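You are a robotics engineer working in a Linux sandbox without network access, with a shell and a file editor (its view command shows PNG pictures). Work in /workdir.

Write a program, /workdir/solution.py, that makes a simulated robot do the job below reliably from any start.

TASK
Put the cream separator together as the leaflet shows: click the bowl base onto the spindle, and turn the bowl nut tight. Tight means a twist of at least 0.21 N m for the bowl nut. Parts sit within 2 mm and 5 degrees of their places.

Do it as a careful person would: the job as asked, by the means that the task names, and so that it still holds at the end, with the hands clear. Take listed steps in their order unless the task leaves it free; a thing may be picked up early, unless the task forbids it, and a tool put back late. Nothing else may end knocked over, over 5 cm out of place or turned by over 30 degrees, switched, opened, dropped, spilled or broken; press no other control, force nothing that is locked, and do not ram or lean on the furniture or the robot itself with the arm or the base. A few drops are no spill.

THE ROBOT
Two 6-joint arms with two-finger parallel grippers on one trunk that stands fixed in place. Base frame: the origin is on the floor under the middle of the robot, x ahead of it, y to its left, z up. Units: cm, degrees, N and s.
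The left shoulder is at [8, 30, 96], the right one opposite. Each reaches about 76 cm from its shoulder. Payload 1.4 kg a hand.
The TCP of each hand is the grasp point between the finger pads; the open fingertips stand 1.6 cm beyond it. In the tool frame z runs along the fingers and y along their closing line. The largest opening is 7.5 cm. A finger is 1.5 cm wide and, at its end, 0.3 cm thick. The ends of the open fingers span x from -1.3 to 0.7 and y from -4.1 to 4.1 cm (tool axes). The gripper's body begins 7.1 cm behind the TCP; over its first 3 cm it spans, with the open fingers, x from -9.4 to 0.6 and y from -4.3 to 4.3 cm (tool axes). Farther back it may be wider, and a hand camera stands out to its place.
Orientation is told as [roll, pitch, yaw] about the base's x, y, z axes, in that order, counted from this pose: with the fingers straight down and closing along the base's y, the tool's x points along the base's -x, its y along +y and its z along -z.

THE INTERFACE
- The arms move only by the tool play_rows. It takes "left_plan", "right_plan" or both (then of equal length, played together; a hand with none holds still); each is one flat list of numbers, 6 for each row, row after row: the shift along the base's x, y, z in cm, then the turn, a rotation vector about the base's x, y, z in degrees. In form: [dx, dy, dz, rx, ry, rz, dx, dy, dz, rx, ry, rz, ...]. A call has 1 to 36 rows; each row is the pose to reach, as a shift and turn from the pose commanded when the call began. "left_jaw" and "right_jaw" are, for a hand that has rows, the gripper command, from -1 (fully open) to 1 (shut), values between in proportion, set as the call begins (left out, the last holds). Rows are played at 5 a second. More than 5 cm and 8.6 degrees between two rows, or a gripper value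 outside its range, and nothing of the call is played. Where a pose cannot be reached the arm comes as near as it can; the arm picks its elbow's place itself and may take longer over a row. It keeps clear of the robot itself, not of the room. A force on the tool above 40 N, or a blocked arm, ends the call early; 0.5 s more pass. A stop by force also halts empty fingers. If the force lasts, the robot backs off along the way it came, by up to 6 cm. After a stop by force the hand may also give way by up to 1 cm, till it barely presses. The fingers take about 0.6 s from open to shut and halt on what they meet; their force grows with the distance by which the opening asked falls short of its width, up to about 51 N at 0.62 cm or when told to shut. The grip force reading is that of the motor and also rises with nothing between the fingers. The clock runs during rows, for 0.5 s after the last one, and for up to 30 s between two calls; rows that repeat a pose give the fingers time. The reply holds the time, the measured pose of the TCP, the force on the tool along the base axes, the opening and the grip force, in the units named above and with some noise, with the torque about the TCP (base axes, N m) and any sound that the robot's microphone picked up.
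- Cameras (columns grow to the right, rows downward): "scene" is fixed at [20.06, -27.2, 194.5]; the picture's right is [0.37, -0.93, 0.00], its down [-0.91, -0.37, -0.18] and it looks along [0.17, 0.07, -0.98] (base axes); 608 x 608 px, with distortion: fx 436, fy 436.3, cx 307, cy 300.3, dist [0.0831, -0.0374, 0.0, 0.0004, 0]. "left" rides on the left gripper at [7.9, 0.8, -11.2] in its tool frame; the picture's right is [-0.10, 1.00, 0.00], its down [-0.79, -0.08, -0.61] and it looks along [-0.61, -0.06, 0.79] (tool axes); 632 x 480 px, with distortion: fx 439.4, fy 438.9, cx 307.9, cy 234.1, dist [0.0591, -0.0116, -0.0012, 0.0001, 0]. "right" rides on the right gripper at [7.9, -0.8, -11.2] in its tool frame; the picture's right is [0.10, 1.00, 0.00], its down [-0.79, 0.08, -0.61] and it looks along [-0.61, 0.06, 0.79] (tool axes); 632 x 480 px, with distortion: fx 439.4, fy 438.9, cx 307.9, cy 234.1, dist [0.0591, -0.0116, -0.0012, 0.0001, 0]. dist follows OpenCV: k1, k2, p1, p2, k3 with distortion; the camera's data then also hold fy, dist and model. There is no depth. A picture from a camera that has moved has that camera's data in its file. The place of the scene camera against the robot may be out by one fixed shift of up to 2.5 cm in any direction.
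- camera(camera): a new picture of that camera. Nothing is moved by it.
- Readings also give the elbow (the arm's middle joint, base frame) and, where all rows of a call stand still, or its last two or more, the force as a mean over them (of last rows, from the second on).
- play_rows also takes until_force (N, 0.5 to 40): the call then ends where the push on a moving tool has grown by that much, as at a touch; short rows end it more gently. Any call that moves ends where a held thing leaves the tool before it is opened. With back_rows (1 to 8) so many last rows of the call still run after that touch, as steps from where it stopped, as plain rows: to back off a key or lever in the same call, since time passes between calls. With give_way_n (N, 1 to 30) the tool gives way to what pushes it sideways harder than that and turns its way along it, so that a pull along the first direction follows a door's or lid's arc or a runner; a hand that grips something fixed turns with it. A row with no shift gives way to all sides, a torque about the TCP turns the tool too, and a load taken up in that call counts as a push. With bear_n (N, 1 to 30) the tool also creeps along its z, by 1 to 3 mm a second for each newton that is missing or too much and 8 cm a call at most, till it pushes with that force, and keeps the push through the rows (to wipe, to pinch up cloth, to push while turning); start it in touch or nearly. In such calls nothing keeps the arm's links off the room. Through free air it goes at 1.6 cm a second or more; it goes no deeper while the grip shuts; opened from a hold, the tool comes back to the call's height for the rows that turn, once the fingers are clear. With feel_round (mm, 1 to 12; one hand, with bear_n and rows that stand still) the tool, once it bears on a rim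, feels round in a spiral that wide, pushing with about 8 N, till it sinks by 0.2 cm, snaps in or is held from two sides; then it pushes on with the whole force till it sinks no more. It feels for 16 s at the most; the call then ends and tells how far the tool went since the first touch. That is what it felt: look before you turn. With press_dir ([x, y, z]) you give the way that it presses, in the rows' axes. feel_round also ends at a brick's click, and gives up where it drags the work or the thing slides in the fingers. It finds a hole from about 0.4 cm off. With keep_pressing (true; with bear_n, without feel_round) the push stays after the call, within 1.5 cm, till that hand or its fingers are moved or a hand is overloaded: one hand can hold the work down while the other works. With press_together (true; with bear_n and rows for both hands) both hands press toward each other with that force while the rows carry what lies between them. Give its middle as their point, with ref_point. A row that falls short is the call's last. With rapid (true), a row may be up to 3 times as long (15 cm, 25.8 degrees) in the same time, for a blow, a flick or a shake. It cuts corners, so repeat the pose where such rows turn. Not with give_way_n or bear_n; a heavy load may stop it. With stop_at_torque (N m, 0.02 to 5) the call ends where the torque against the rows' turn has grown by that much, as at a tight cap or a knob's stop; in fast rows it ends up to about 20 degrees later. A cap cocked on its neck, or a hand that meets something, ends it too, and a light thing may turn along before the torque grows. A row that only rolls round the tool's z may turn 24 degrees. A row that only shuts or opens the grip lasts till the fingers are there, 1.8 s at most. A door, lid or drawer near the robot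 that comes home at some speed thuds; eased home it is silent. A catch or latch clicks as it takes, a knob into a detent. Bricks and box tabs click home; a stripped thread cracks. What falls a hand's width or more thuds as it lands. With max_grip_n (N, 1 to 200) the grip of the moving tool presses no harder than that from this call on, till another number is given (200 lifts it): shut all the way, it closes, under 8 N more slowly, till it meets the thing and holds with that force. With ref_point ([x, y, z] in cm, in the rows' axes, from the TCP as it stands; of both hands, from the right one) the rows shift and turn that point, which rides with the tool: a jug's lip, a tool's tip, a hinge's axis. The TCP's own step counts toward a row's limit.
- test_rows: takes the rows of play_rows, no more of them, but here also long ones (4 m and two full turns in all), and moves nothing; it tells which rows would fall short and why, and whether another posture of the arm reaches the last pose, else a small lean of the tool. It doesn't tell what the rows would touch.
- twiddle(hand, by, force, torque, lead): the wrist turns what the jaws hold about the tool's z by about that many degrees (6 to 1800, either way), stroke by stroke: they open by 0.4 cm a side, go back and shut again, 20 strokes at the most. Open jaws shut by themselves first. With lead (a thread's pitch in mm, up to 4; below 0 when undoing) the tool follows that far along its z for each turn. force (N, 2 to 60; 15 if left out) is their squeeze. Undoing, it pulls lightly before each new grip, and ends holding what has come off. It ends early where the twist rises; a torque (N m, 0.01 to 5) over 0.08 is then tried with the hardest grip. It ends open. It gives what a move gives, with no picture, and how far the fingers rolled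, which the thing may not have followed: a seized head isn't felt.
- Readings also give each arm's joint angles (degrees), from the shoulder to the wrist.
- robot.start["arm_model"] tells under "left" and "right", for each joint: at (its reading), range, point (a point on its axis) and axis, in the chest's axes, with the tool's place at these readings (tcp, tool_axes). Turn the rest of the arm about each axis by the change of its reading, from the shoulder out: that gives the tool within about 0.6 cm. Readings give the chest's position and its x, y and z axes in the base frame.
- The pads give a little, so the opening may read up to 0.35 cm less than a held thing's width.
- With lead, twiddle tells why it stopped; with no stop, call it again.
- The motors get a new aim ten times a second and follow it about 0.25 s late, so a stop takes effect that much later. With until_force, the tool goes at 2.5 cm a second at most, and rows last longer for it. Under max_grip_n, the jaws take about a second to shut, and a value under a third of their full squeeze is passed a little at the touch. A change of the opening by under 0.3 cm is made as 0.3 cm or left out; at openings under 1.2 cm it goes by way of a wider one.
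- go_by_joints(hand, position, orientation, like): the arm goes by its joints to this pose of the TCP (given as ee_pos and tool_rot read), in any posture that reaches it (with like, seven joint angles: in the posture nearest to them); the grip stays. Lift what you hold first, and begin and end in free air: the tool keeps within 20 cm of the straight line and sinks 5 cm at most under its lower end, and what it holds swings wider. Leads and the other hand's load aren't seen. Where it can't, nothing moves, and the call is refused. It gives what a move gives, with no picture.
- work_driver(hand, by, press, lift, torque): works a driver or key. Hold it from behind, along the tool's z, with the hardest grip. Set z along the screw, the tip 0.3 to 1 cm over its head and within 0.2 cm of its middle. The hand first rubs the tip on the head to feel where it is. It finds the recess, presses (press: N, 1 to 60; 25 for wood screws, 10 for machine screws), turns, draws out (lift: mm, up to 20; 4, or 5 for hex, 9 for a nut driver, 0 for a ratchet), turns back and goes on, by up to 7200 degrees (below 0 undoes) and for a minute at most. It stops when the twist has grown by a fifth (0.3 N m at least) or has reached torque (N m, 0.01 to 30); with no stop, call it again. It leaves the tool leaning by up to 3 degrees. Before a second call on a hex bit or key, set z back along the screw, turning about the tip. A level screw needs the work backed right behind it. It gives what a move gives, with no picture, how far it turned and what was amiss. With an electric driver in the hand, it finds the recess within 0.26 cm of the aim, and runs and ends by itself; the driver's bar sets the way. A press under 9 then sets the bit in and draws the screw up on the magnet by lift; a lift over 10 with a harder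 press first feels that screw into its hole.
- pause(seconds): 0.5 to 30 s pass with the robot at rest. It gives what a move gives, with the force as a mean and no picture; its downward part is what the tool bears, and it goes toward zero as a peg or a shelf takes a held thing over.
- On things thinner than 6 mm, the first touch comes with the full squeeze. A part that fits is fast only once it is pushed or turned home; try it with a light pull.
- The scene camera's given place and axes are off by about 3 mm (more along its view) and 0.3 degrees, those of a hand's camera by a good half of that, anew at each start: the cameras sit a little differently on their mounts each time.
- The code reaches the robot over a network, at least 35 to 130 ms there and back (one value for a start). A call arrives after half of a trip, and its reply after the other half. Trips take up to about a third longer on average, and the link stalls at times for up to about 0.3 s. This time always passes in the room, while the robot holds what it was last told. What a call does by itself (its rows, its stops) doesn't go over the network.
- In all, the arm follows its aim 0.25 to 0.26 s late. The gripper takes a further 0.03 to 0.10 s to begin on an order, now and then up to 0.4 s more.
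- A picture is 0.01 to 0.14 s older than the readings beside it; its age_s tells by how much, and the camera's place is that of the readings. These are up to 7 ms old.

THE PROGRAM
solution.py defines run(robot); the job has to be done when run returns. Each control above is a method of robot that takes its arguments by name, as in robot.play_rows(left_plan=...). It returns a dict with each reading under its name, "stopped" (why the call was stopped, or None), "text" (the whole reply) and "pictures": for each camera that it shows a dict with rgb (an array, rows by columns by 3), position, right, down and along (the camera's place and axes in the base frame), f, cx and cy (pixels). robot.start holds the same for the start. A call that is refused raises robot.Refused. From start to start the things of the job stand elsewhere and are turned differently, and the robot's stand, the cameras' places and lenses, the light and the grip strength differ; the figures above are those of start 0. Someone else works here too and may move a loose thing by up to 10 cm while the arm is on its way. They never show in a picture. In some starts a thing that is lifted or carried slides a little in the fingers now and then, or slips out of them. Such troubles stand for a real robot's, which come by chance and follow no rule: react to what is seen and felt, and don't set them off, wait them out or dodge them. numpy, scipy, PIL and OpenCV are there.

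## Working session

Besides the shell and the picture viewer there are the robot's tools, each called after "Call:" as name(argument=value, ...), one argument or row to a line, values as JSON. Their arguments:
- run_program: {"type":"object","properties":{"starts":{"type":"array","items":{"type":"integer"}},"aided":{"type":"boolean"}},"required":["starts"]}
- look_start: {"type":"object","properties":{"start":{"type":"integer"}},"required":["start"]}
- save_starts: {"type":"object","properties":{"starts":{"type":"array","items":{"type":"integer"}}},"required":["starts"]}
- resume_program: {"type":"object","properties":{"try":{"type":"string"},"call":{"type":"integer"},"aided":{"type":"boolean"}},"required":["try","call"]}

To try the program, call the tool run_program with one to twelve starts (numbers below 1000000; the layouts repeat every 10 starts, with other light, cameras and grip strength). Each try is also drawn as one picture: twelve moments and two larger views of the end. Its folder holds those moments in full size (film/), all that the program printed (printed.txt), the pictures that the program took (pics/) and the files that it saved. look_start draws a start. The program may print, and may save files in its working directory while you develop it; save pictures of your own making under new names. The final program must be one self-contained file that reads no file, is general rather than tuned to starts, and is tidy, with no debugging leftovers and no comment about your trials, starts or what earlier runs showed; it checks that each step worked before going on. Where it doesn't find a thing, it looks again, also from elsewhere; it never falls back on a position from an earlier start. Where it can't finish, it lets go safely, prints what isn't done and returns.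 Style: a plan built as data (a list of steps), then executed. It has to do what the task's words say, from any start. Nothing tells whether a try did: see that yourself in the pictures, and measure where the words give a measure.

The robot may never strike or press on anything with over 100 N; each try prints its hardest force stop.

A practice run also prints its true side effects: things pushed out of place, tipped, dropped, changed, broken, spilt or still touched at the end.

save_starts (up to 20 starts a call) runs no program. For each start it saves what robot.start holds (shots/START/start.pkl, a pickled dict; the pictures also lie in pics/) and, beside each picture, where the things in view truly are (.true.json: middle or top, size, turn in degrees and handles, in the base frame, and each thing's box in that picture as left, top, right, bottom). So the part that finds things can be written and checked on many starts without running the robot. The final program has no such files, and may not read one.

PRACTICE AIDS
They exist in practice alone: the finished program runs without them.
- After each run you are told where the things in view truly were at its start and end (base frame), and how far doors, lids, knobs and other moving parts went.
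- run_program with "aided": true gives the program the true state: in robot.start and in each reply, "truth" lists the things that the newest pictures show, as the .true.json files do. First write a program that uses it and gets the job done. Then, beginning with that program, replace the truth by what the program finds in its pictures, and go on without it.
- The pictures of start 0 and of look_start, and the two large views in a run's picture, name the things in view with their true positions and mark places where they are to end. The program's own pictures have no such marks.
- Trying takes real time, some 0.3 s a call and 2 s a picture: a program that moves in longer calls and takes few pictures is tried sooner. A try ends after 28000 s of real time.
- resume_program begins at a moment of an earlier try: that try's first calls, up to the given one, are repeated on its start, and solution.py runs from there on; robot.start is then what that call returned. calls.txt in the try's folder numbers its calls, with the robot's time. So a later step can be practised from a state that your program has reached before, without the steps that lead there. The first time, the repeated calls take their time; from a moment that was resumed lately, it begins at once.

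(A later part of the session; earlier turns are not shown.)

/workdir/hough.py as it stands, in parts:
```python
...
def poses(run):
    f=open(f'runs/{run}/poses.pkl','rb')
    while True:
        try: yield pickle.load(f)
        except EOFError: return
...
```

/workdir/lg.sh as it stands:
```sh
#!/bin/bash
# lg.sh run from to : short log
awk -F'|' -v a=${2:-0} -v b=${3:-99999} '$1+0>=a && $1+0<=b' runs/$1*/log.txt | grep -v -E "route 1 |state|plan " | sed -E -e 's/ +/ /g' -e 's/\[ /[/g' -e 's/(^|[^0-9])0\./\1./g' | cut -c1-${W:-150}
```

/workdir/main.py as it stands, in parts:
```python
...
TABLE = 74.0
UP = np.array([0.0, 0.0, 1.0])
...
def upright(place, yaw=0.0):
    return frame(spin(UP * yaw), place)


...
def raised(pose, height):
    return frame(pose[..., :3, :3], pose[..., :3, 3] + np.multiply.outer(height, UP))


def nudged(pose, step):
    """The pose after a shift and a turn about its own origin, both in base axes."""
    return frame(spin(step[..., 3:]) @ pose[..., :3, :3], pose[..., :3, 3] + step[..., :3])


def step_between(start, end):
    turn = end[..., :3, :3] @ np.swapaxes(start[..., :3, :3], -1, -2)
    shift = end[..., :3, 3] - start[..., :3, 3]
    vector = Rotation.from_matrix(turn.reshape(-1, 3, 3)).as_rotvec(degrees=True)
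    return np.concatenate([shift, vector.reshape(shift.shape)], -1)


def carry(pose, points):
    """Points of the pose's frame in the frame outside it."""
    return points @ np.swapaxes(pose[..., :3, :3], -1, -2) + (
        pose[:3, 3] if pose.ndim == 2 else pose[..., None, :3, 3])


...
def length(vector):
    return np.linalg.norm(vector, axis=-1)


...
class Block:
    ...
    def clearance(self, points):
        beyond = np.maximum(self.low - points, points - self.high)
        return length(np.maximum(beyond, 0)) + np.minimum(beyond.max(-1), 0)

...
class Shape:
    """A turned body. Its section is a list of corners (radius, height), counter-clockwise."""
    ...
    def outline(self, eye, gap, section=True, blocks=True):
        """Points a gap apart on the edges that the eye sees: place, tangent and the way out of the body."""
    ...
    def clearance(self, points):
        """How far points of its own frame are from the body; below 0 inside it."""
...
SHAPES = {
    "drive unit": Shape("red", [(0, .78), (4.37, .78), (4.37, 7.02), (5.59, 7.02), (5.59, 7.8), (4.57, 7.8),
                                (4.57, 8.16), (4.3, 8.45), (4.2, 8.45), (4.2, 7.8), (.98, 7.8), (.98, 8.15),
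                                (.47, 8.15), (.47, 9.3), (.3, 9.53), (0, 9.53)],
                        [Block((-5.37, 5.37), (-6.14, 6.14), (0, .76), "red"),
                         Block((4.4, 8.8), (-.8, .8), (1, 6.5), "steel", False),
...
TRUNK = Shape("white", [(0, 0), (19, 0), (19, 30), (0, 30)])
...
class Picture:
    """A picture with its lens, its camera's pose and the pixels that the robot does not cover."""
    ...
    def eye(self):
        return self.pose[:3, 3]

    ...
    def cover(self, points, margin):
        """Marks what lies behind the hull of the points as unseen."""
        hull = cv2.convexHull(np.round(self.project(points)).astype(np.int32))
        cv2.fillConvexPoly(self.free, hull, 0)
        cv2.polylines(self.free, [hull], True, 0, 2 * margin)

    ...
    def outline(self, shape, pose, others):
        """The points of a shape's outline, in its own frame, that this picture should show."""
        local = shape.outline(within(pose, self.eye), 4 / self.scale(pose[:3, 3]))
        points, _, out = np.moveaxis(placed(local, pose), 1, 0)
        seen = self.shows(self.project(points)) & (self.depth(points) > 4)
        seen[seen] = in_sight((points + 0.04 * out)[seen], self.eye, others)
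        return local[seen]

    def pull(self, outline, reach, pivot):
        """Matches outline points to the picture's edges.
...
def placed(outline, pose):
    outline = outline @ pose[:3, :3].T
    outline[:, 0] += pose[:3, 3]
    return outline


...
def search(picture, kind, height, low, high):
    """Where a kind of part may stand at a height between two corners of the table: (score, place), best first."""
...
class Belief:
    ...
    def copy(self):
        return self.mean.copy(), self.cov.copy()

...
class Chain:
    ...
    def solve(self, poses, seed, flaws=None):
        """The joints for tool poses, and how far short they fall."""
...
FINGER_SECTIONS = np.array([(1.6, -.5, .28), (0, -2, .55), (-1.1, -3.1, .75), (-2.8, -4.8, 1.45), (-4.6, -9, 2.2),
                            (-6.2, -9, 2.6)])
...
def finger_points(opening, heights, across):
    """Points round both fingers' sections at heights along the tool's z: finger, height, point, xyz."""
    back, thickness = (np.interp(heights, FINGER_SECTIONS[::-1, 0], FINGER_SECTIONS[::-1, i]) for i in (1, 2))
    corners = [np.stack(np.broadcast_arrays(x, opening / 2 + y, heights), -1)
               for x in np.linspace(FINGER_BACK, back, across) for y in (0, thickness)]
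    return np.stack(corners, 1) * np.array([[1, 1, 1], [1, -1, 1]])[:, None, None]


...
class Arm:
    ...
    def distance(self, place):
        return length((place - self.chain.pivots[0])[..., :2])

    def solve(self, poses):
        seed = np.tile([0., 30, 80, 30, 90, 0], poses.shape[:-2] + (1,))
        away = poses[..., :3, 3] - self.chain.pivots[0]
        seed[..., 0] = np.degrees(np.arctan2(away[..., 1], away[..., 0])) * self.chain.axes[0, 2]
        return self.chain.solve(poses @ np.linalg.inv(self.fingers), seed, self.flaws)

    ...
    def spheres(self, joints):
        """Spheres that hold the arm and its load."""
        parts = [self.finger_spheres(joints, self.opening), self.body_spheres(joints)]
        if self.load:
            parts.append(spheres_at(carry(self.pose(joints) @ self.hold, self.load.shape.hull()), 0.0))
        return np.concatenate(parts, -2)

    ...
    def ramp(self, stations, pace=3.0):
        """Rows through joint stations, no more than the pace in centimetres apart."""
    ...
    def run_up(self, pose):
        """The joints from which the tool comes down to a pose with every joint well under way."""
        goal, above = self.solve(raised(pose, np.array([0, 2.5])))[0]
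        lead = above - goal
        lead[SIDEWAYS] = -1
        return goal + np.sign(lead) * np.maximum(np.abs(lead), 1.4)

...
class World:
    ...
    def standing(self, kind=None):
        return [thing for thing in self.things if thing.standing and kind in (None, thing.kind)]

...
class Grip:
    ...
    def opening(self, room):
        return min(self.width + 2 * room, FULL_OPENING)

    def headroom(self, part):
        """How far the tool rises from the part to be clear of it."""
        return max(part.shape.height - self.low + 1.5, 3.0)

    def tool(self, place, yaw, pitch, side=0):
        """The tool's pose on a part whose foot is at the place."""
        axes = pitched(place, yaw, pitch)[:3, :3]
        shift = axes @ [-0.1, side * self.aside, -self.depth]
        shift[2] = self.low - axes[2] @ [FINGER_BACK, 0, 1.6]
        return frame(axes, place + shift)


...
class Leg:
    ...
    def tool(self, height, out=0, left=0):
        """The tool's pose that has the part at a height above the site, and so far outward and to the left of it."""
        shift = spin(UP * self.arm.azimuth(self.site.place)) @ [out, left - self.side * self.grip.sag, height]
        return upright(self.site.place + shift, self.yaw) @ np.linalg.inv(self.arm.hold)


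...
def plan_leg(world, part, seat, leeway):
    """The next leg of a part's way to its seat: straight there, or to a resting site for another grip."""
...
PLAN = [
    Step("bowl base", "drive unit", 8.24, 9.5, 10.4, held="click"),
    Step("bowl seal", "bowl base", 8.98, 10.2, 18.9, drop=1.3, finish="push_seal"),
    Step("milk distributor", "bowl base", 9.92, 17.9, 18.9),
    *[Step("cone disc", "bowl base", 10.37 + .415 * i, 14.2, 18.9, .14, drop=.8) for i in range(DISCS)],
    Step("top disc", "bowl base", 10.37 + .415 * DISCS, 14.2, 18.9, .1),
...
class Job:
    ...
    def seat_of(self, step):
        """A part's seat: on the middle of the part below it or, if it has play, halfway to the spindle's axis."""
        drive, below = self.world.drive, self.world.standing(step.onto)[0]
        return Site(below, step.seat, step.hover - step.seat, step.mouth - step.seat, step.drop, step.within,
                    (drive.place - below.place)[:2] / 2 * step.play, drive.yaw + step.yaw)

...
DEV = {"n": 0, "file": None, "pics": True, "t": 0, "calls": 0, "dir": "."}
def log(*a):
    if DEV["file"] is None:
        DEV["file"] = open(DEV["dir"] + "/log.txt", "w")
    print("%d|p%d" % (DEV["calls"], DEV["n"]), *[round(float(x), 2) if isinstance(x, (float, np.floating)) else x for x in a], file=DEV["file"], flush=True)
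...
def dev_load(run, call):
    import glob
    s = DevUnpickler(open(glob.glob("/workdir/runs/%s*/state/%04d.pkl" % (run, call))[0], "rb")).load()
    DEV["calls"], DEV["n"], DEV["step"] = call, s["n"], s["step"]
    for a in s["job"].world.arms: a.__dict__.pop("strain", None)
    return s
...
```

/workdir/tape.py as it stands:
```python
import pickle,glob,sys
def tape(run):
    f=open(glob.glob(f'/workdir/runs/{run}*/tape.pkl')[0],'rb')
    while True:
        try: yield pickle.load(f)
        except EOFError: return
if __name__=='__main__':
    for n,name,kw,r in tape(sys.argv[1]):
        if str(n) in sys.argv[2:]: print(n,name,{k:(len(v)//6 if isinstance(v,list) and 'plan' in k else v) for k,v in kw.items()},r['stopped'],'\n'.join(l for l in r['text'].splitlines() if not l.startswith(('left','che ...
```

View /workdir/v/t.jpg

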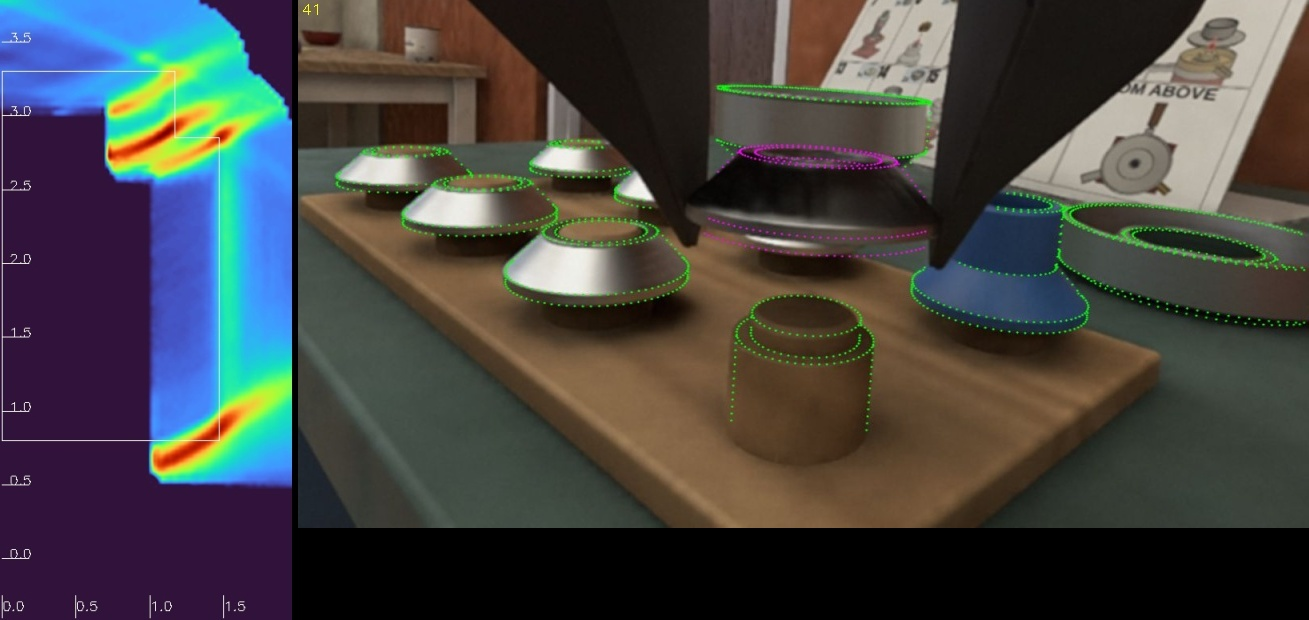

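```bash
cd /workdir; cat > pegfit.py <<'E'
import sys,glob,os
from main import *
from tape import tape
from hough import poses
S=[]
for d in sorted(glob.glob('runs/025_start7*')):
    run=os.path.basename(d); P={p[0]:p for p in poses(run)}; last={}; got=0
    for n,name,kw,r in tape(run):
        if name=='camera' and n in P and kw['camera']!='scene':
            _,k,cam,_,things,arms=P[n]
            discs=[p for kd,p,f in things if 'disc' in kd and p[2,3]<78]
            pegs=[p for kd,p,f in things if kd=='peg']
            for i,p in enumerate(pegs):
                on=[q for q in discs if length(q[:2,3]-p[:2,3])<2]
                if on: last[i]=(on[0][:2,3].copy(),k); continue
                if i not in last or k-last[i][1]>9 or length(p[:3,3]-cam[:3,3])>26: continue
                pose=upright(np.append(last[i][0],TABLE))
                bodies=[(kd,q) for kd,q,f in things if q is not p]+[(a[3],a[1]@a[4]) for a in arms if a[3]]
                pic=Picture(r['pictures'][kw['camera']]); pic.pose=cam
                a=[a for a in arms if a[0]==kw['camera']][0]
                for finger in carry(a[1], finger_points(a[2], FINGER_SECTIONS[:, 0], 2)):
                    for pair in zip(finger, finger[1:]): pic.cover(np.vstack(pair), 4)
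                others=[(SHAPES[kd],q) for kd,q in bodies if kd!='peg' and length(q[:3,3]-p[:3,3])<15]
                if len(pic.outline(SHAPES['peg'],pose,others))<70: continue
                if got<9: S.append((pic,pose,others,p)); got+=1
print(len(S))
def shape(v):
    rb,zf,zs,rp,zt,c=v
    return Shape('wood',[(0,zf),(rb,zf),(rb,zs),(rp,zs),(rp,zt-c),(rp-c,zt),(0,zt)] if c>.01 else [(0,zf),(rb,zf),(rb,zs),(rp,zs),(rp,zt),(0,zt)])
F=np.linalg.inv(np.diag(np.square([.08,.08,.03,.05,.05,1])))
def score(v,show=False):
    sh=shape(v); tot=[]; mv=[]
    for pic,pose,others,p in S:
        o=pic.outline(sh,pose,others); q=pose
        for reach in (4,3,2):
            info,draw,share=pic.pull(placed(o,q),reach,q[:3,3])
            q=nudged(q,np.linalg.solve(info+F,draw-F@step_between(pose,q)))
        e=step_between(pose,q); away=(pose[:3,3]-pic.eye)[:2]; away/=length(away)
        mv.append((e[:2]@away,np.cross(away,e[:2]),e[2])); tot.append(share-.004*e@F@e)
    if show: print('moved',np.mean(mv,0),np.std(mv,0))
    return np.mean(tot)
v=np.array([1.47,.8,2.85,1.17,3.3,0.]); print(score(v,True))
v=np.array([1.5,.88,2.88,1.17,3.28,0.])
for rnd in range(2):
    for i in range(6):
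        ds=np.array([-.09,-.06,-.03,0,.03,.06,.09])/(1+rnd) if i<5 else np.array([0,.06,.1,.15])-v[5]
        sc=[score(v+d*np.eye(6)[i]) for d in ds]; v[i]+=ds[int(np.argmax(sc))]; print(i,np.round(np.array(sc)*100,1),v,flush=True)
score(v,True)
E
OMP_NUM_THREADS=1 python3 pegfit.py 2>&1 | grep -v Warn | tail -20
```

```text
  mv.append((e[:2]@away,np.cross(away,e[:2]),e[2])); tot.append(share-.004*e@F@e)
90
moved [ 0.02 -0.    0.01] [0.02 0.02 0.01]
0.33810394280236367
0 [30.9 33.  35.7 38.2 34.  28.1 23.7] [1.5  0.88 2.88 1.17 3.28 0.  ]
1 [35.8 36.5 37.5 38.2 40.3 42.  42.9] [1.5  0.97 2.88 1.17 3.28 0.  ]
2 [38.9 39.7 40.4 42.9 45.  46.3 50.4] [1.5  0.97 2.97 1.17 3.28 0.  ]
3 [53.9 54.4 53.8 50.4 46.9 45.6 45.3] [1.5  0.97 2.97 1.11 3.28 0.  ]
4 [45.8 47.6 50.1 54.4 59.5 62.9 62.2] [1.5  0.97 2.97 1.11 3.34 0.  ]
5 [62.9 46.9 42.5 41. ] [1.5  0.97 2.97 1.11 3.34 0.  ]
0 [58.5 63.7 64.5 62.9 57.7 50.3 43.5] [1.49 0.97 2.97 1.11 3.34 0.  ]
1 [60.5 62.1 63.3 64.5 64.9 64.5 63.9] [1.49 0.98 2.97 1.11 3.34 0.  ]
2 [53.8 57.4 61.7 64.9 66.5 67.3 66.6] [1.49 0.98 3.   1.11 3.34 0.  ]
3 [58.8 61.7 64.4 67.3 68.  66.3 62.8] [1.49 0.98 3.   1.12 3.34 0.  ]
4 [59.1 61.6 64.6 68.  69.6 70.1 70.1] [1.49 0.98 3.   1.12 3.37 0.  ]
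5 [70.1 55.1 48.1 45.6] [1.49 0.98 3.   1.12 3.37 0.  ]
moved [ 0.02 -0.    0.01] [0.03 0.04 0.01]
```

```bash
cd /workdir; sed -i -e 's/^v=np.array(\[1.5,.88,2.88,1.17,3.28,0.\])/v=np.array([1.49,.99,3.01,1.125,3.39,0.])/' -e 's/for rnd in range(2)/for rnd in (1,2)/' -e 's/for i in range(6)/for i in range(5)/' pegfit.py; OMP_NUM_THREADS=1 python3 pegfit.py 2>/dev/null | tail -7
```

```text
4 [66.3 68.6 71.1 71.8 71.4 69.6 67.2] [1.48 1.   3.02 1.14 3.39 0.  ]
0 [60.2 64.3 69.  71.8 72.4 71.4 69.6] [1.49 1.   3.02 1.14 3.39 0.  ]
1 [69.5 70.7 71.8 72.4 72.7 72.7 72.5] [1.49 1.01 3.02 1.14 3.39 0.  ]
2 [68.9 71.2 72.3 72.7 72.8 71.9 70.4] [1.49 1.01 3.03 1.14 3.39 0.  ]
3 [69.6 71.7 72.6 72.8 71.7 69.3 66.3] [1.49 1.01 3.03 1.14 3.39 0.  ]
4 [69.  70.8 72.  72.8 72.9 72.4 71.6] [1.49 1.01 3.03 1.14 3.4  0.  ]
moved [ 0. -0.  0.] [0.03 0.04 0.01]
```

```bash
cd /workdir; W=175 ./lg.sh 025_start72 515 562 | grep -v "TRUTH" | sed -E 's/ bias.*//' | head -44
```

```text
515|p120 look right jump [. . .04 .01 .02 -.01] guar72 crea66 seal84 base32 hood79 unit54 skim56
515|p120 aim 1 .03
516|p120 trim [-.11 .08 -.06] err [-.04 .06 -.26 .14 .21 .42]
518|p120 shut [-.09 .03 -.14] .4 49.7
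520|p120 again .45 .62
520|p121 look right jump [-.08 -.11 -.12 .1 .05 . ] seal84 base45 hood85 unit61 skim41
520|p121 load .81 moved [-. .03 .05 -.12 .17 -.07] tilt 2.2 opening .4
522|p121 settle [-.68 .07 -1.19] err [-.11 -.66 -.59 -.71 .57 -.3 ]
523|p121 settle [-.09 -.22 -.18] err [.24 -.33 .45 -.76 .26 .23]
524|p122 look right jump [-.05 .04 -.02 -.03 .05 .08] tank73 skim62
524|p122 load .74 moved [.02 -.05 -.06 .39 .02 -.14] tilt .84 opening .4
524|p122 aim 0 .16
525|p122 settle [-.14 -.13 -.2 ] err [.03 -.28 .29 -.64 -.02 .14]
526|p122 settle [-.23 -.16 -.09] err [.08 -.06 .2 -.78 .05 .01]
527|p122 settle [-.21 -.14 -.09] err [.18 -.16 .43 -.9 .29 -.19]
528|p122 settle [-.45 -.19 -.13] err [-.02 .54 -.86 -.31 -.05 . ]
529|p122 settle [-.03 -.25 -.23] err [.34 -.31 .27 -.48 .36 .13]
530|p122 settle [-.2 -.15 -.13] err [-.03 -.3 .51 -.94 -.21 .04]
531|p122 settle [-.29 -.22 .02] err [.12 -.01 .43 -1. .09 .04]
532|p122 settle [-.51 .12 -.18] err [-.45 .41 -.79 -.26 -.33 -.09]
533|p123 look right jump [.04 -.08 -. -.02 . -.1 ] tank71 skim57
533|p123 load .74 moved [.02 -.02 -.03 .16 .03 -.03] tilt .76 opening .4
533|p123 aim 1 .51
534|p123 settle [-.26 -.17 .03] err [.03 -.05 .47 -1. -.06 -.01]
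535|p123 settle [-.36 -.18 -.33] err [.05 -.21 .09 -.95 .12 .07]
536|p123 settle [-.47 -.14 -.35] err [-.07 -.02 -.25 -.81 -.07 -.15]
537|p123 settle [-.33 -.07 -.16] err [-.14 -.21 .36 -1. -.17 -.02]
538|p123 settle [-.36 -.15 -.29] err [.06 -.13 .04 -.88 .16 .01]
539|p123 settle [-.45 -.41 -.19] err [.21 .61 -1. -.33 .08 .16]
540|p123 settle [-.27 -.08 -.2 ] err [.06 .08 -.28 -.37 .23 -.01]
541|p123 settle [-.32 -.2 -.04] err [-. .15 -.04 -.78 -.13 .03]
542|p124 look right jump [-.03 .06 -.01 -. .02 .08] tank72 skim58
542|p124 load .77 moved [. . -.01 -. -.04 .03] tilt .64 opening .4
542|p124 aim 2 .38
543|p124 settle [-.22 .01 -.08] err [-.13 -.28 .57 -.94 -.09 -.08]
544|p124 settle [-.42 -.36 -.34] err [.27 .44 -1. -.22 .3 .13]
545|p124 settle [-.27 -.19 -.17] err [. .23 -.53 -.24 -.12 .11]
546|p124 settle [-.14 .03 -.21] err [-.08 -.07 -.18 -.09 .01 -.07]
547|p124 settle [-.21 .04 .03] err [-.25 .03 .12 -.5 -.33 . ]
548|p124 settle [-.06 -.1 -.03] err [.15 -.2 .46 -.6 .2 -.08]
549|p124 settle [-.22 .04 -.01] err [-.19 -.35 .84 -1. -.15 -.03]
550|p124 settle [-.22 -.2 -.29] err [.1 -.17 -.04 -.54 .02 .04]
551|p125 look right jump [-.02 .04 .01 .03 -.01 .05] tank75 skim60
551|p125 load .76 moved [-. -.01 . .05 -.02 -.04] tilt .7 opening .4
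```

```bash
cd /workdir; W=150 ./lg.sh 025_start76 216 222 | grep -v "TRUTH\|settle\|look" | head; ls runs/025_start76/state | tr '\n' ' ' | cut -c1-200; cat > t_route.py <<'E'
import sys,main
from main import *
DEV['dir']='/tmp'
s=dev_load(sys.argv[1],int(sys.argv[2])); job=s['job']; w=job.world; step=PLAN[s['step']]
part=min([t for t in w.things if t.kind==step.kind and not t.fitted],key=lambda t:(not t.standing,w.arms[0].distance(t.place)))
leg=plan_leg(w,part,job.seat_of(step),15); arm=leg.arm; arm.opening=leg.grip.opening(leg.grip.gap)
g=raised(leg.grip.tool(part.place,part.yaw+leg.heading,leg.pitch,leg.side),leg.grip.headroom(part)); goal=arm.run_up(g)
print(part.place,arm.side,leg.pitch,'start',arm.wish,'goal',goal)
B=w.bodies()+[(TRUNK,upright(UP*TABLE))]
names=[t.kind for t in w.standing()]+['trunk']
def gaps(j): 
    sp=arm.spheres(j[None]); c=[clearance(sp,[b])[0] for b in B]; i=np.argmin(c); return names[i],round(c[i],1)
print(gaps(goal))
def via(joints,height,reach=math.inf):
    pose=arm.pose(joints); pose[2,3]=max(pose[2,3],height); out=(pose[:3,3]-arm.chain.pivots[0])*[1,1,0]; pose[:3,3]-=out*max(0,1-reach/length(out))
    return arm.chain.solve(pose@np.linalg.inv(arm.fingers),joints,arm.flaws)[0]
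for h,r in ((96,99),(104,99),(104,44),(112,44),(100,55)):
    st=[arm.wish,via(arm.wish,h),via(arm.wish,h,r),via(goal,h,r),via(goal,h),goal]
    print(h,r,[min((gaps(j) for j in arm.ramp(p,3)),key=lambda x:x[1]) for p in zip(st,st[1:])], st[4].round())
E
python3 t_route.py 025_start76 217 2>&1 | sed 's/np.float64//g' | cut -c1-220
```

```text
217|p66 left [.01 -.05 .01] .9 [. -.05 .09 2.04 .81 -. ]
217|p66 LEG cone disc right 50 0 swing -5.65 2.18 to [59.05 -13.15 86.44] elbow 44.39 89.54
218|p66 TROUBLE there is no free way for the arm 
218|p66 LEG cone disc right 50 0 swing -5.65 2.18 to [59.05 -13.15 86.44] elbow 44.39 89.54
219|p66 TROUBLE there is no free way for the arm 
219|p66 LEG cone disc left 40 0 swing -4.13 -1.96 to [42.13 1.74 76.1 ] elbow 135.53 117.22
220|p66 route 2 .1
0024.pkl 0049.pkl 0089.pkl 0114.pkl 0132.pkl 0152.pkl 0176.pkl 0197.pkl 0217.pkl 0262.pkl 0325.pkl 0345.pkl 0385.pkl 0420.pkl 0424.pkl 0428.pkl 0432.pkl 0437.pkl 0441.pkl 0445.pkl 0449.pkl 0454.pkl 04
[44.38 26.01 76.1 ] right 50 start [17.53 33.34 87.74 12.36 88.07 -2.47] goal [55.54 68.99 42.04 18.3  93.09  2.75]
('trunk', (-1.1))
96 99 [('bowl base', (2.6)), ('bowl base', (3.6)), ('trunk', (-0.4)), ('trunk', (-0.4)), ('trunk', (-1.1))] [55. 65. 22. 40. 93.  2.]
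104 99 [('bowl base', (2.6)), ('milk float', (28.4)), ('trunk', (1.6)), ('trunk', (1.6)), ('trunk', (-1.1))] [55. 58. 22. 42. 93.  2.]
104 44 [('bowl base', (2.6)), ('milk float', (28.4)), ('trunk', (2.7)), ('trunk', (1.6)), ('trunk', (-1.1))] [55. 58. 22. 42. 93.  2.]
112 44 [('bowl base', (2.7)), ('milk float', (36.4)), ('milk float', (36.4)), ('milk float', (31.4)), ('trunk', (-1.1))] [55. 52. 22. 43. 93.  2.]
100 55 [('bowl base', (2.5)), ('milk float', (24.4)), ('milk float', (24.4)), ('trunk', (0.6)), ('trunk', (-1.1))] [55. 62. 22. 41. 93.  2.]
```

```bash
cd /workdir; cat > sh.py <<'E'
import re,sys,glob
for f in sorted(sum([glob.glob(f'runs/{a}*/log.txt') for a in sys.argv[1:]],[])):
    s=int(f.split('start')[1].split('/')[0]); ax=(48.5,-33.0) if s%10==0 else (58.5,-13.0); out=[]; on=False; last={}
    for l in open(f):
        m=re.search(r'LEG (\w+) (\w+) (\w+) (\d+).* to \[(.*?)\]',l)
        if m:
            on=float(m[5].split()[2])>81 and m[2] in('guard','spout','chamber','float','tank','stopper')
            if on: out.append('\n   '+(m[1] if m[2]=='spout' else m[2])[:4]+m[4])
        if not on: continue
        m=re.search(r'(lowered|press \d+) \[(.*?)\]',l)
        if m: out.append(('L' if m[1][0]=='l' else 'P'+m[1][6:])+'(%d,%d,%d)'%tuple(round(100*float(x)) for x in m[2].split()))
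        m=re.search(r'left \[.*?\] \S+ \[(.*?)\]',l)
        if m: out.append('M(%d,%d,%d)'%tuple(round(100*float(x)) for x in m[1].split()[:3]))
        if 'circled' in l: out.append('C')
        if 'STOPPED' in l: out.append('STOP')
        if 'TROUBLE' in l: out.append('TROUBLE')
        for m in re.finditer(r'(\w+) est \[[^\]]*\] true \[(.*?)\]',l):
            x,y,z=map(float,m[2].split()); d=(round(10*(x-ax[0])),round(10*(y-ax[1])))
            if max(map(abs,d))<8 and last.get(m[1])!=d and z<{'guard':84.6,'skim':88.1,'cream':90.1,'chamber':93.1,'float':93.9}.get(m[1],0): out.append('%s=%d,%d'%(m[1][:2],*d)); last[m[1]]=d
    print(s,' '.join(out).replace('\n   ','| '))
E
python3 sh.py 025_start7{0,1,2,5,6,7,8,9}
```

```text
70 | guar40 L(10,4,24) M(1,5,2) gu=0,1 | skim40 L(-6,-2,-1) sk=0,0 M(-1,-2,0) | crea40 L(5,-8,-2) cr=-1,0 M(0,-1,0) | cham40 L(-3,4,5) ch=-1,1 M(0,0,4) | floa45 L(1,-4,20) fl=1,0 M(3,-4,5) fl=0,0 | tank35 L(7,4,14) M(-2,1,0) | stop70 L(-94,-18,159) fl=1,0 cr=0,0 ch=1,1 C L(-20,-6,104) fl=3,0 cr=2,1 sk=2,0 ch=3,1 P12(-8,-12,98) fl=4,0 ch=3,0 P19(-14,-5,56) P19(-9,7,49) STOP P26(9,10,-11) fl=3,0 sk=1,0 ch=3,1 STOP P33(-7,13,-16) fl=3,1 ch=2,2 M(-5,-6,202) TROUBLE | stop45 TROUBLE M(-1,1,5)
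71 | guar40 L(10,3,22) M(-3,-1,1) gu=0,0 | skim40 L(-7,-8,28) M(-6,-3,-6) sk=0,-1 | crea45 L(0,15,1) cr=0,1 sk=0,0 M(-2,2,-6) | cham40 L(11,-3,11) cr=1,1 M(3,-1,-4) ch=1,0 | floa35 L(4,3,5) fl=2,1 M(1,1,-3) fl=1,1 | tank40 L(-6,1,20) M(-10,14,-13) | stop55 L(3,11,138) P12(-32,-6,63) P12(-23,5,43) P12(-15,-11,41) P19(-19,5,-1) P26(-18,7,0) STOP P33(1,-21,-5) fl=2,1 ch=2,1 TROUBLE | stop55 fl=-1,0 cr=-1,0 ch=-2,0 L(-3,15,96) P12(-14,2,15) ch=-1,0 P12(-8,7,7) fl=0,0 P19(-16,-9,11) P26(0,3,8) ch=0,0 P33(-12,5,6) ch=-1,-1 M(-5,3,-14)
72 | guar40 TROUBLE L(-28,7,7) | guar35 TROUBLE L(-18,2,23) | guar45 TROUBLE L(-20,-6,-1) | guar50 L(-3,9,18) M(0,-3,-3) gu=0,0 | skim35 L(5,-9,19) M(-2,-7,-3) sk=0,-1 | crea45 L(3,4,60) C L(13,7,33) gu=0,-1 sk=-1,0 M(-5,-3,-4) cr=-1,0 | cham40 L(-4,0,8) ch=-1,-1 M(-1,-3,-6) | floa40 L(-3,8,11) fl=-2,0 M(-2,4,-7) | tank40 L(-13,-3,10) fl=-1,0 ch=0,0 M(-3,2,-1) | stop50 L(0,3,128) P12(-12,1,84) P12(-5,2,71) P19(-7,1,2) P26(-8,13,3) STOP P33(33,32,-2) cr=0,0 fl=1,1 sk=0,0 ch=2,0 M(0,7,2)
75 | guar40 L(2,4,27) M(-6,-2,-1) gu=-1,0 | skim45 L(-6,-4,12) M(-4,2,-3) sk=-1,0 | crea40 L(-3,6,7) M(-6,0,-3) cr=-1,1 | cham40 L(10,1,5) ch=-1,0 M(0,1,2) | floa40 L(24,-5,5) fl=2,1 ch=0,0 M(11,-4,7) | tank40 L(-38,0,14) cr=0,1 fl=3,1 ch=0,1 M(-6,4,-4) | stop60 L(4,0,113) P12(11,-10,52) P12(21,-13,52) cr=1,1 ch=1,1 P19(6,-10,-3) ch=0,1 P26(8,15,-5) STOP P33(29,26,-8) gu=0,0 cr=2,2 fl=5,2 sk=0,0 ch=2,2 M(-2,7,0) ch=2,1
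76 | guar40 L(8,6,40) C L(13,-6,9) M(-1,-4,0) gu=-1,0 | skim35 L(1,-4,22) M(3,0,-2) sk=0,0 | crea45 L(0,4,2) cr=-1,0 M(0,2,-1) cr=0,0 TROUBLE | crea40 sk=-2,0 L(-5,12,15) M(-10,4,-4) cr=-1,0 | cham40 L(0,1,22) M(1,-5,0) ch=-1,0 cr=-2,0 | floa40 L(-2,1,8) fl=-2,0 M(-2,-1,-9) | tank40 L(-11,-2,39) fl=-1,0 cr=-1,1 C L(-13,0,7) M(-7,-1,-2) | stop50 L(-5,-7,136) P12(-26,-6,102) P12(-24,-6,86) fl=-1,1 ch=0,1 P12(-26,-6,63) P19(-29,-2,-1) P26(-27,-1,-1) STOP P33(11,19,-4) fl=2,1 gu=0,0 cr=2,1 sk=0,1 ch=2,1 M(-4,8,3)
77 | guar40 L(14,1,24) M(-3,1,1) gu=-1,0 | skim40 L(15,0,64) C L(20,3,37) L(6,5,26) M(3,3,-3) sk=0,0 | crea45 L(2,0,20) M(-3,3,-2) cr=0,1 | cham40 L(10,9,1) ch=0,1 M(-2,4,0) | floa40 L(-1,6,26) M(3,3,1) fl=0,1 | tank40 L(-2,2,24) M(-8,-7,0) | stop50 L(-8,2,126) P12(-12,-6,59) fl=1,1 P12(-4,-9,57) cr=1,1 ch=1,1 P19(-10,-5,13) P19(-11,-7,-3) P26(-7,-8,-2) sk=0,1 STOP P33(11,7,2) M(0,-5,0)
78 | guar40 L(10,7,28) M(2,5,1) gu=0,1 | skim50 L(-2,-6,32) M(0,0,0) sk=0,0 | crea50 L(-6,12,36) C L(-26,9,6) cr=1,-1 sk=0,-1 M(7,-8,-1) | cham40 L(16,6,68) C L(-3,0,10) gu=0,0 cr=-1,-1 sk=-1,-1 M(-3,0,-1) ch=0,0 | floa40 TROUBLE | floa45 L(13,-1,29) M(1,1,6) fl=2,1 | tank40 L(-2,-4,22) fl=3,1 cr=0,0 M(-4,-7,1) | stop60 L(24,-12,110) P12(4,-5,110) P19(0,12,62) P19(7,14,59) ch=1,0 P26(134,8,21) fl=2,1 ch=-1,0 P26(94,18,32) fl=1,1 STOP P33(1,-4,15) fl=2,1 cr=-1,0 STOP P33(12,-8,-6) fl=3,1 cr=0,0 ch=0,0 M(3,-10,6)
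79 | guar40 L(6,2,25) M(0,-3,3) gu=0,0 | skim40 L(3,8,10) M(0,10,-6) sk=0,1 | crea45 L(-4,16,2) cr=-1,0 M(-7,-2,1) sk=0,0 | cham40 L(-5,-2,10) M(-7,-7,-3) ch=-1,-1 | floa40 L(14,9,8) fl=1,1 M(1,10,4) | tank40 L(-4,-4,4) M(-6,-8,4) | stop45 L(5,0,137) P12(-2,2,115) P12(-3,1,96) P12(-3,2,98) P19(-13,-4,55) fl=0,1 ch=-2,-1 P19(-9,3,48) P26(-11,0,3) STOP P33(32,-13,-11) fl=3,2 cr=1,0 ch=2,0 M(2,1,0)
```

```bash
cd /workdir; cat > fl.py <<'E'
import re,sys,glob,numpy as np
for f in sorted(sum([glob.glob(f'runs/{a}*/log.txt') for a in sys.argv[1:]],[])):
    s=int(f.split('start')[1].split('/')[0]); ax=np.array((48.5,-33.0) if s%10==0 else (58.47,-13.0)); on=False
    az=np.arctan2(*(ax-[6,-30])[::-1]); R=np.array([[np.cos(az),np.sin(az)],[-np.sin(az),np.cos(az)]])
    for l in open(f):
        m=re.search(r'LEG (\w+) (\w+) (\w+) (\d+)',l)
        if m: on=m[2]=='float'; p=np.radians(int(m[4])); moves=[]; low=None
        if not on: continue
        m=re.search(r'load \S+ moved \[(.*?)\] tilt (\S+)',l)
        if m: v=list(map(float,m[1].split())); moves.append('%d/%.0f'%(round(100*(-np.cos(p)*v[0]+np.sin(p)*v[2])),float(m[2])))
        if 'lowered' in l: low=True
        m=re.search(r'float est \[(.*?)\] true \[(.*?)\].*chamber est \[(.*?)\] true \[(.*?)\]',l)
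        if m and low:
            e,t,ce,ct=[np.array(list(map(float,g.split())))[:2] for g in m.groups()]
            print(s,'held' if low is True else 'left',' '.join(moves) if low is True else '','| est',np.round(100*R@e),'true',np.round(100*R@(t-ax)),'chamber est',np.round(100*R@ce),'true',np.round(100*R@(ct-ax))); low=1
E
python3 fl.py 024 025 | cut -c1-170
```

```text
60 held 4/0 -2/0 -11/4 | est [22. -7.] true [31. -8.] chamber est [  8. -16.] true [ 11. -19.]
60 left  | est [14. -9.] true [30.  2.] chamber est [  8. -16.] true [11. -9.]
62 held 2/0 -3/0 3/0 5/2 | est [21. -1.] true [25.  2.] chamber est [10. -8.] true [22. -7.]
62 left  | est [13. -4.] true [25.  2.] chamber est [10. -8.] true [22. -7.]
63 held 3/0 -3/1 5/0 -3/4 | est [122.   9.] true [145.  16.] chamber est [14. -8.] true [25.  2.]
63 held 3/0 -3/1 5/0 -3/4 0/4 | est [132. -38.] true [127. -41.] chamber est [14. -8.] true [-10.  -7.]
63 left  | est [ 5. -3.] true [-10.  -7.] chamber est [ 8. -9.] true [-10.  -7.]
63 held 3/0 -3/1 5/0 -3/4 0/4 5/0 5/1 0/0 3/2 | est [32. -6.] true [22. -7.] chamber est [  7. -10.] true [-10.  -7.]
63 held 3/0 -3/1 5/0 -3/4 0/4 5/0 5/1 0/0 3/2 6/2 | est [ 32. -26.] true [ 16. -26.] chamber est [  7. -11.] true [ -0. -10.]
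63 left  | est [ 19. -23.] true [ 25. -29.] chamber est [  7. -11.] true [ -0. -10.]
63 held 5/1 -2/1 5/0 1/0 -5/3 | est [54. -7.] true [54. -7.] chamber est [  7. -12.] true [22. -7.]
63 held 5/1 -2/1 5/0 1/0 -5/3 7/2 | est [ 33. -22.] true [ 35. -32.] chamber est [  6. -13.] true [  9. -14.]
63 left  | est [ 0. -5.] true [-10.  -7.] chamber est [  6. -14.] true [  9. -14.]
63 held 5/1 -2/1 5/0 1/0 -5/3 7/2 2/1 -7/3 | est [55. -3.] true [ 63. -10.] chamber est [  8. -13.] true [ 31. -10.]
63 held 5/1 -2/1 5/0 1/0 -5/3 7/2 2/1 -7/3 7/2 | est [ 35. -21.] true [ 38. -23.] chamber est [  8. -14.] true [  9. -14.]
63 left  | est [ -3. -10.] true [-10.  -7.] chamber est [  8. -15.] true [  6. -23.]
63 held 5/1 -2/1 5/0 1/0 -5/3 7/2 2/1 -7/3 7/2 -5/2 1/0 4/2 | est [ 47. -12.] true [ 50. -16.] chamber est [  9. -15.] true [ 19. -17.]
63 held 5/1 -2/1 5/0 1/0 -5/3 7/2 2/1 -7/3 7/2 -5/2 1/0 4/2 6/2 | est [ 38. -15.] true [ 28. -20.] chamber est [  9. -15.] true [ -3. -20.]
63 left  | est [  4. -17.] true [ -3. -20.] chamber est [  9. -15.] true [ -3. -20.]
63 held 5/1 -2/1 5/0 1/0 -5/3 7/2 2/1 -7/3 7/2 -5/2 1/0 4/2 6/2 -1/0 -5/0 7/2 | est [ 48. -19.] true [ 41. -13.] chamber est [  9. -15.] true [  9. -14.]
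63 held 5/1 -2/1 5/0 1/0 -5/3 7/2 2/1 -7/3 7/2 -5/2 1/0 4/2 6/2 -1/0 -5/0 7/2 5/2 | est [ 37. -35.] true [ 35. -32.] chamber est [  9. -15.] true [  9. -14.]
63 left  | est [-1276.  1120.] true [-1275.  1117.] chamber est [  8. -16.] true [  9. -14.]
63 held 5/1 -2/1 5/0 1/0 -5/3 7/2 2/1 -7/3 7/2 -5/2 1/0 4/2 6/2 -1/0 -5/0 7/2 5/2 -10/1 -3/0 | est [-1260.  1122.] true [-1253.  1121.] chamber est [  8. -16.] true [  9.
63 held 2/0 6/1 -2/1 5/2 | est [ 36. -14.] true [ 31. -10.] chamber est [  6. -17.] true [  9. -14.]
63 held 2/0 6/1 -2/1 5/2 6/2 | est [ 35. -30.] true [ 25. -29.] chamber est [  5. -16.] true [ -3. -20.]
63 left  | est [-7. -7.] true [-10.  -7.] chamber est [  5. -16.] true [ -0. -10.]
63 held 2/0 6/1 -2/1 5/2 6/2 -1/1 3/0 -8/1 4/1 | est [ 41. -12.] true [ 31. -10.] chamber est [  5. -16.] true [  9. -14.]
63 held 2/0 6/1 -2/1 5/2 6/2 -1/1 3/0 -8/1 4/1 6/1 | est [ 31. -34.] true [ 22. -39.] chamber est [  5. -16.] true [ -3. -20.]
63 left  | est [-8. -7.] true [-10.  -7.] chamber est [  5. -16.] true [ -3. -20.]
63 held 2/0 6/1 -2/1 5/2 6/2 -1/1 3/0 -8/1 4/1 6/1 -8/2 -4/0 -5/3 | est [ 61. -13.] true [76. -3.] chamber est [  5. -16.] true [  9. -14.]
63 held 2/0 6/1 -2/1 5/2 6/2 -1/1 3/0 -8/1 4/1 6/1 -8/2 -4/0 -5/3 -1/3 | est [ 63. -27.] true [ 79. -26.] chamber est [  5. -16.] true [ 28. -20.]
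63 left  | est [-5. -9.] true [  9. -14.] chamber est [  5. -17.] true [ 28. -20.]
63 held 2/0 6/1 -2/1 5/2 6/2 -1/1 3/0 -8/1 4/1 6/1 -8/2 -4/0 -5/3 -1/3 3/1 3/0 0/1 2/1 | est [ 47. -11.] true [54. -7.] chamber est [  5. -17.] true [ 28. -20.]
63 held 2/0 6/1 -2/1 5/2 6/2 -1/1 3/0 -8/1 4/1 6/1 -8/2 -4/0 -5/3 -1/3 3/1 3/0 0/1 2/1 6/2 | est [ 35. -22.] true [ 38. -23.] chamber est [  6. -18.] true [  6. -23.]
63 left  | est [ 3. -8.] true [ -0. -10.] chamber est [  6. -18.] true [ 16. -26.]
63 held 2/0 6/1 -2/1 5/2 6/2 -1/1 3/0 -8/1 4/1 6/1 -8/2 -4/0 -5/3 -1/3 3/1 3/0 0/1 2/1 6/2 2/3 -1/2 3/1 | est [13. -8.] true [  9. -14.] chamber est [  6. -18.] true [ 16
63 left  | est [ 6. -9.] true [  9. -14.] chamber est [  6. -18.] true [ 16. -26.]
65 held 13/1 6/0 2/2 | est [31.  4.] true [34. -1.] chamber est [ 8. -5.] true [12. -4.]
65 left  | est [15.  6.] true [28. 12.] chamber est [ 8. -5.] true [12. -4.]
66 held 6/0 2/0 5/0 0/0 | est [12.  5.] true [6. 9.] chamber est [4. 9.] true [6. 9.]
66 left  | est [3. 3.] true [6. 9.] chamber est [5. 9.] true [6. 9.]
67 held 21/1 2/0 5/0 4/2 | est [11.  6.] true [6. 9.] chamber est [9. 3.] true [15.  6.]
67 left  | est [6. 0.] true [6. 9.] chamber est [11.  4.] true [15.  6.]
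69 held 3/0 -1/1 3/0 5/2 | est [10. 14.] true [6. 9.] chamber est [1. 2.] true [ 3. -1.]
69 left  | est [2. 7.] true [6. 9.] chamber est [2. 2.] true [ 3. -1.]
70 held 7/0 -1/0 -2/0 | est [ 0. -1.] true [10.  1.] chamber est [-2.  3.] true [-11.   9.]
70 left  | est [-1. -3.] true [0. 0.] chamber est [-2.  3.] true [-11.   9.]
71 held 2/0 0/0 -1/0 | est [5. 4.] true [25.  2.] chamber est [2. 0.] true [12. -4.]
71 left  | est [1. 1.] true [15.  6.] chamber est [3. 0.] true [12. -4.]
72 held 7/0 10/0 3/0 | est [-7.  7.] true [-16.   5.] chamber est [-7. -4.] true [-10.  -7.]
72 left  | est [-7.  2.] true [-16.   5.] chamber est [-7. -4.] true [-10.  -7.]
75 held 7/0 -3/1 | est [22. -3.] true [25.  2.] chamber est [-2.  4.] true [ 3. -1.]
75 left  | est [ 6. -5.] true [25.  2.] chamber est [-2.  4.] true [ 3. -1.]
76 held 5/1 2/0 3/0 | est [-5.  2.] true [-16.   5.] chamber est [-4.  0.] true [-7.  2.]
76 left  | est [-8. -1.] true [-16.   5.] chamber est [-5.  1.] true [-7.  2.]
77 held 2/0 -1/1 -1/0 | est [ 2. 12.] true [6. 9.] chamber est [3. 9.] true [6. 9.]
77 left  | est [3. 5.] true [6. 9.] chamber est [4. 8.] true [6. 9.]
78 held -13/2 -17/0 -8/0 | est [13. -4.] true [25.  2.] chamber est [ 3. -5.] true [ 3. -1.]
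78 left  | est [ 5. -3.] true [25.  2.] chamber est [ 3. -5.] true [ 3. -1.]
79 held 25/1 5/0 | est [11.  8.] true [15.  6.] chamber est [-7. -1.] true [-10.  -7.]
79 left  | est [-1.  9.] true [15.  6.] chamber est [-6. -0.] true [-10.  -7.]
```

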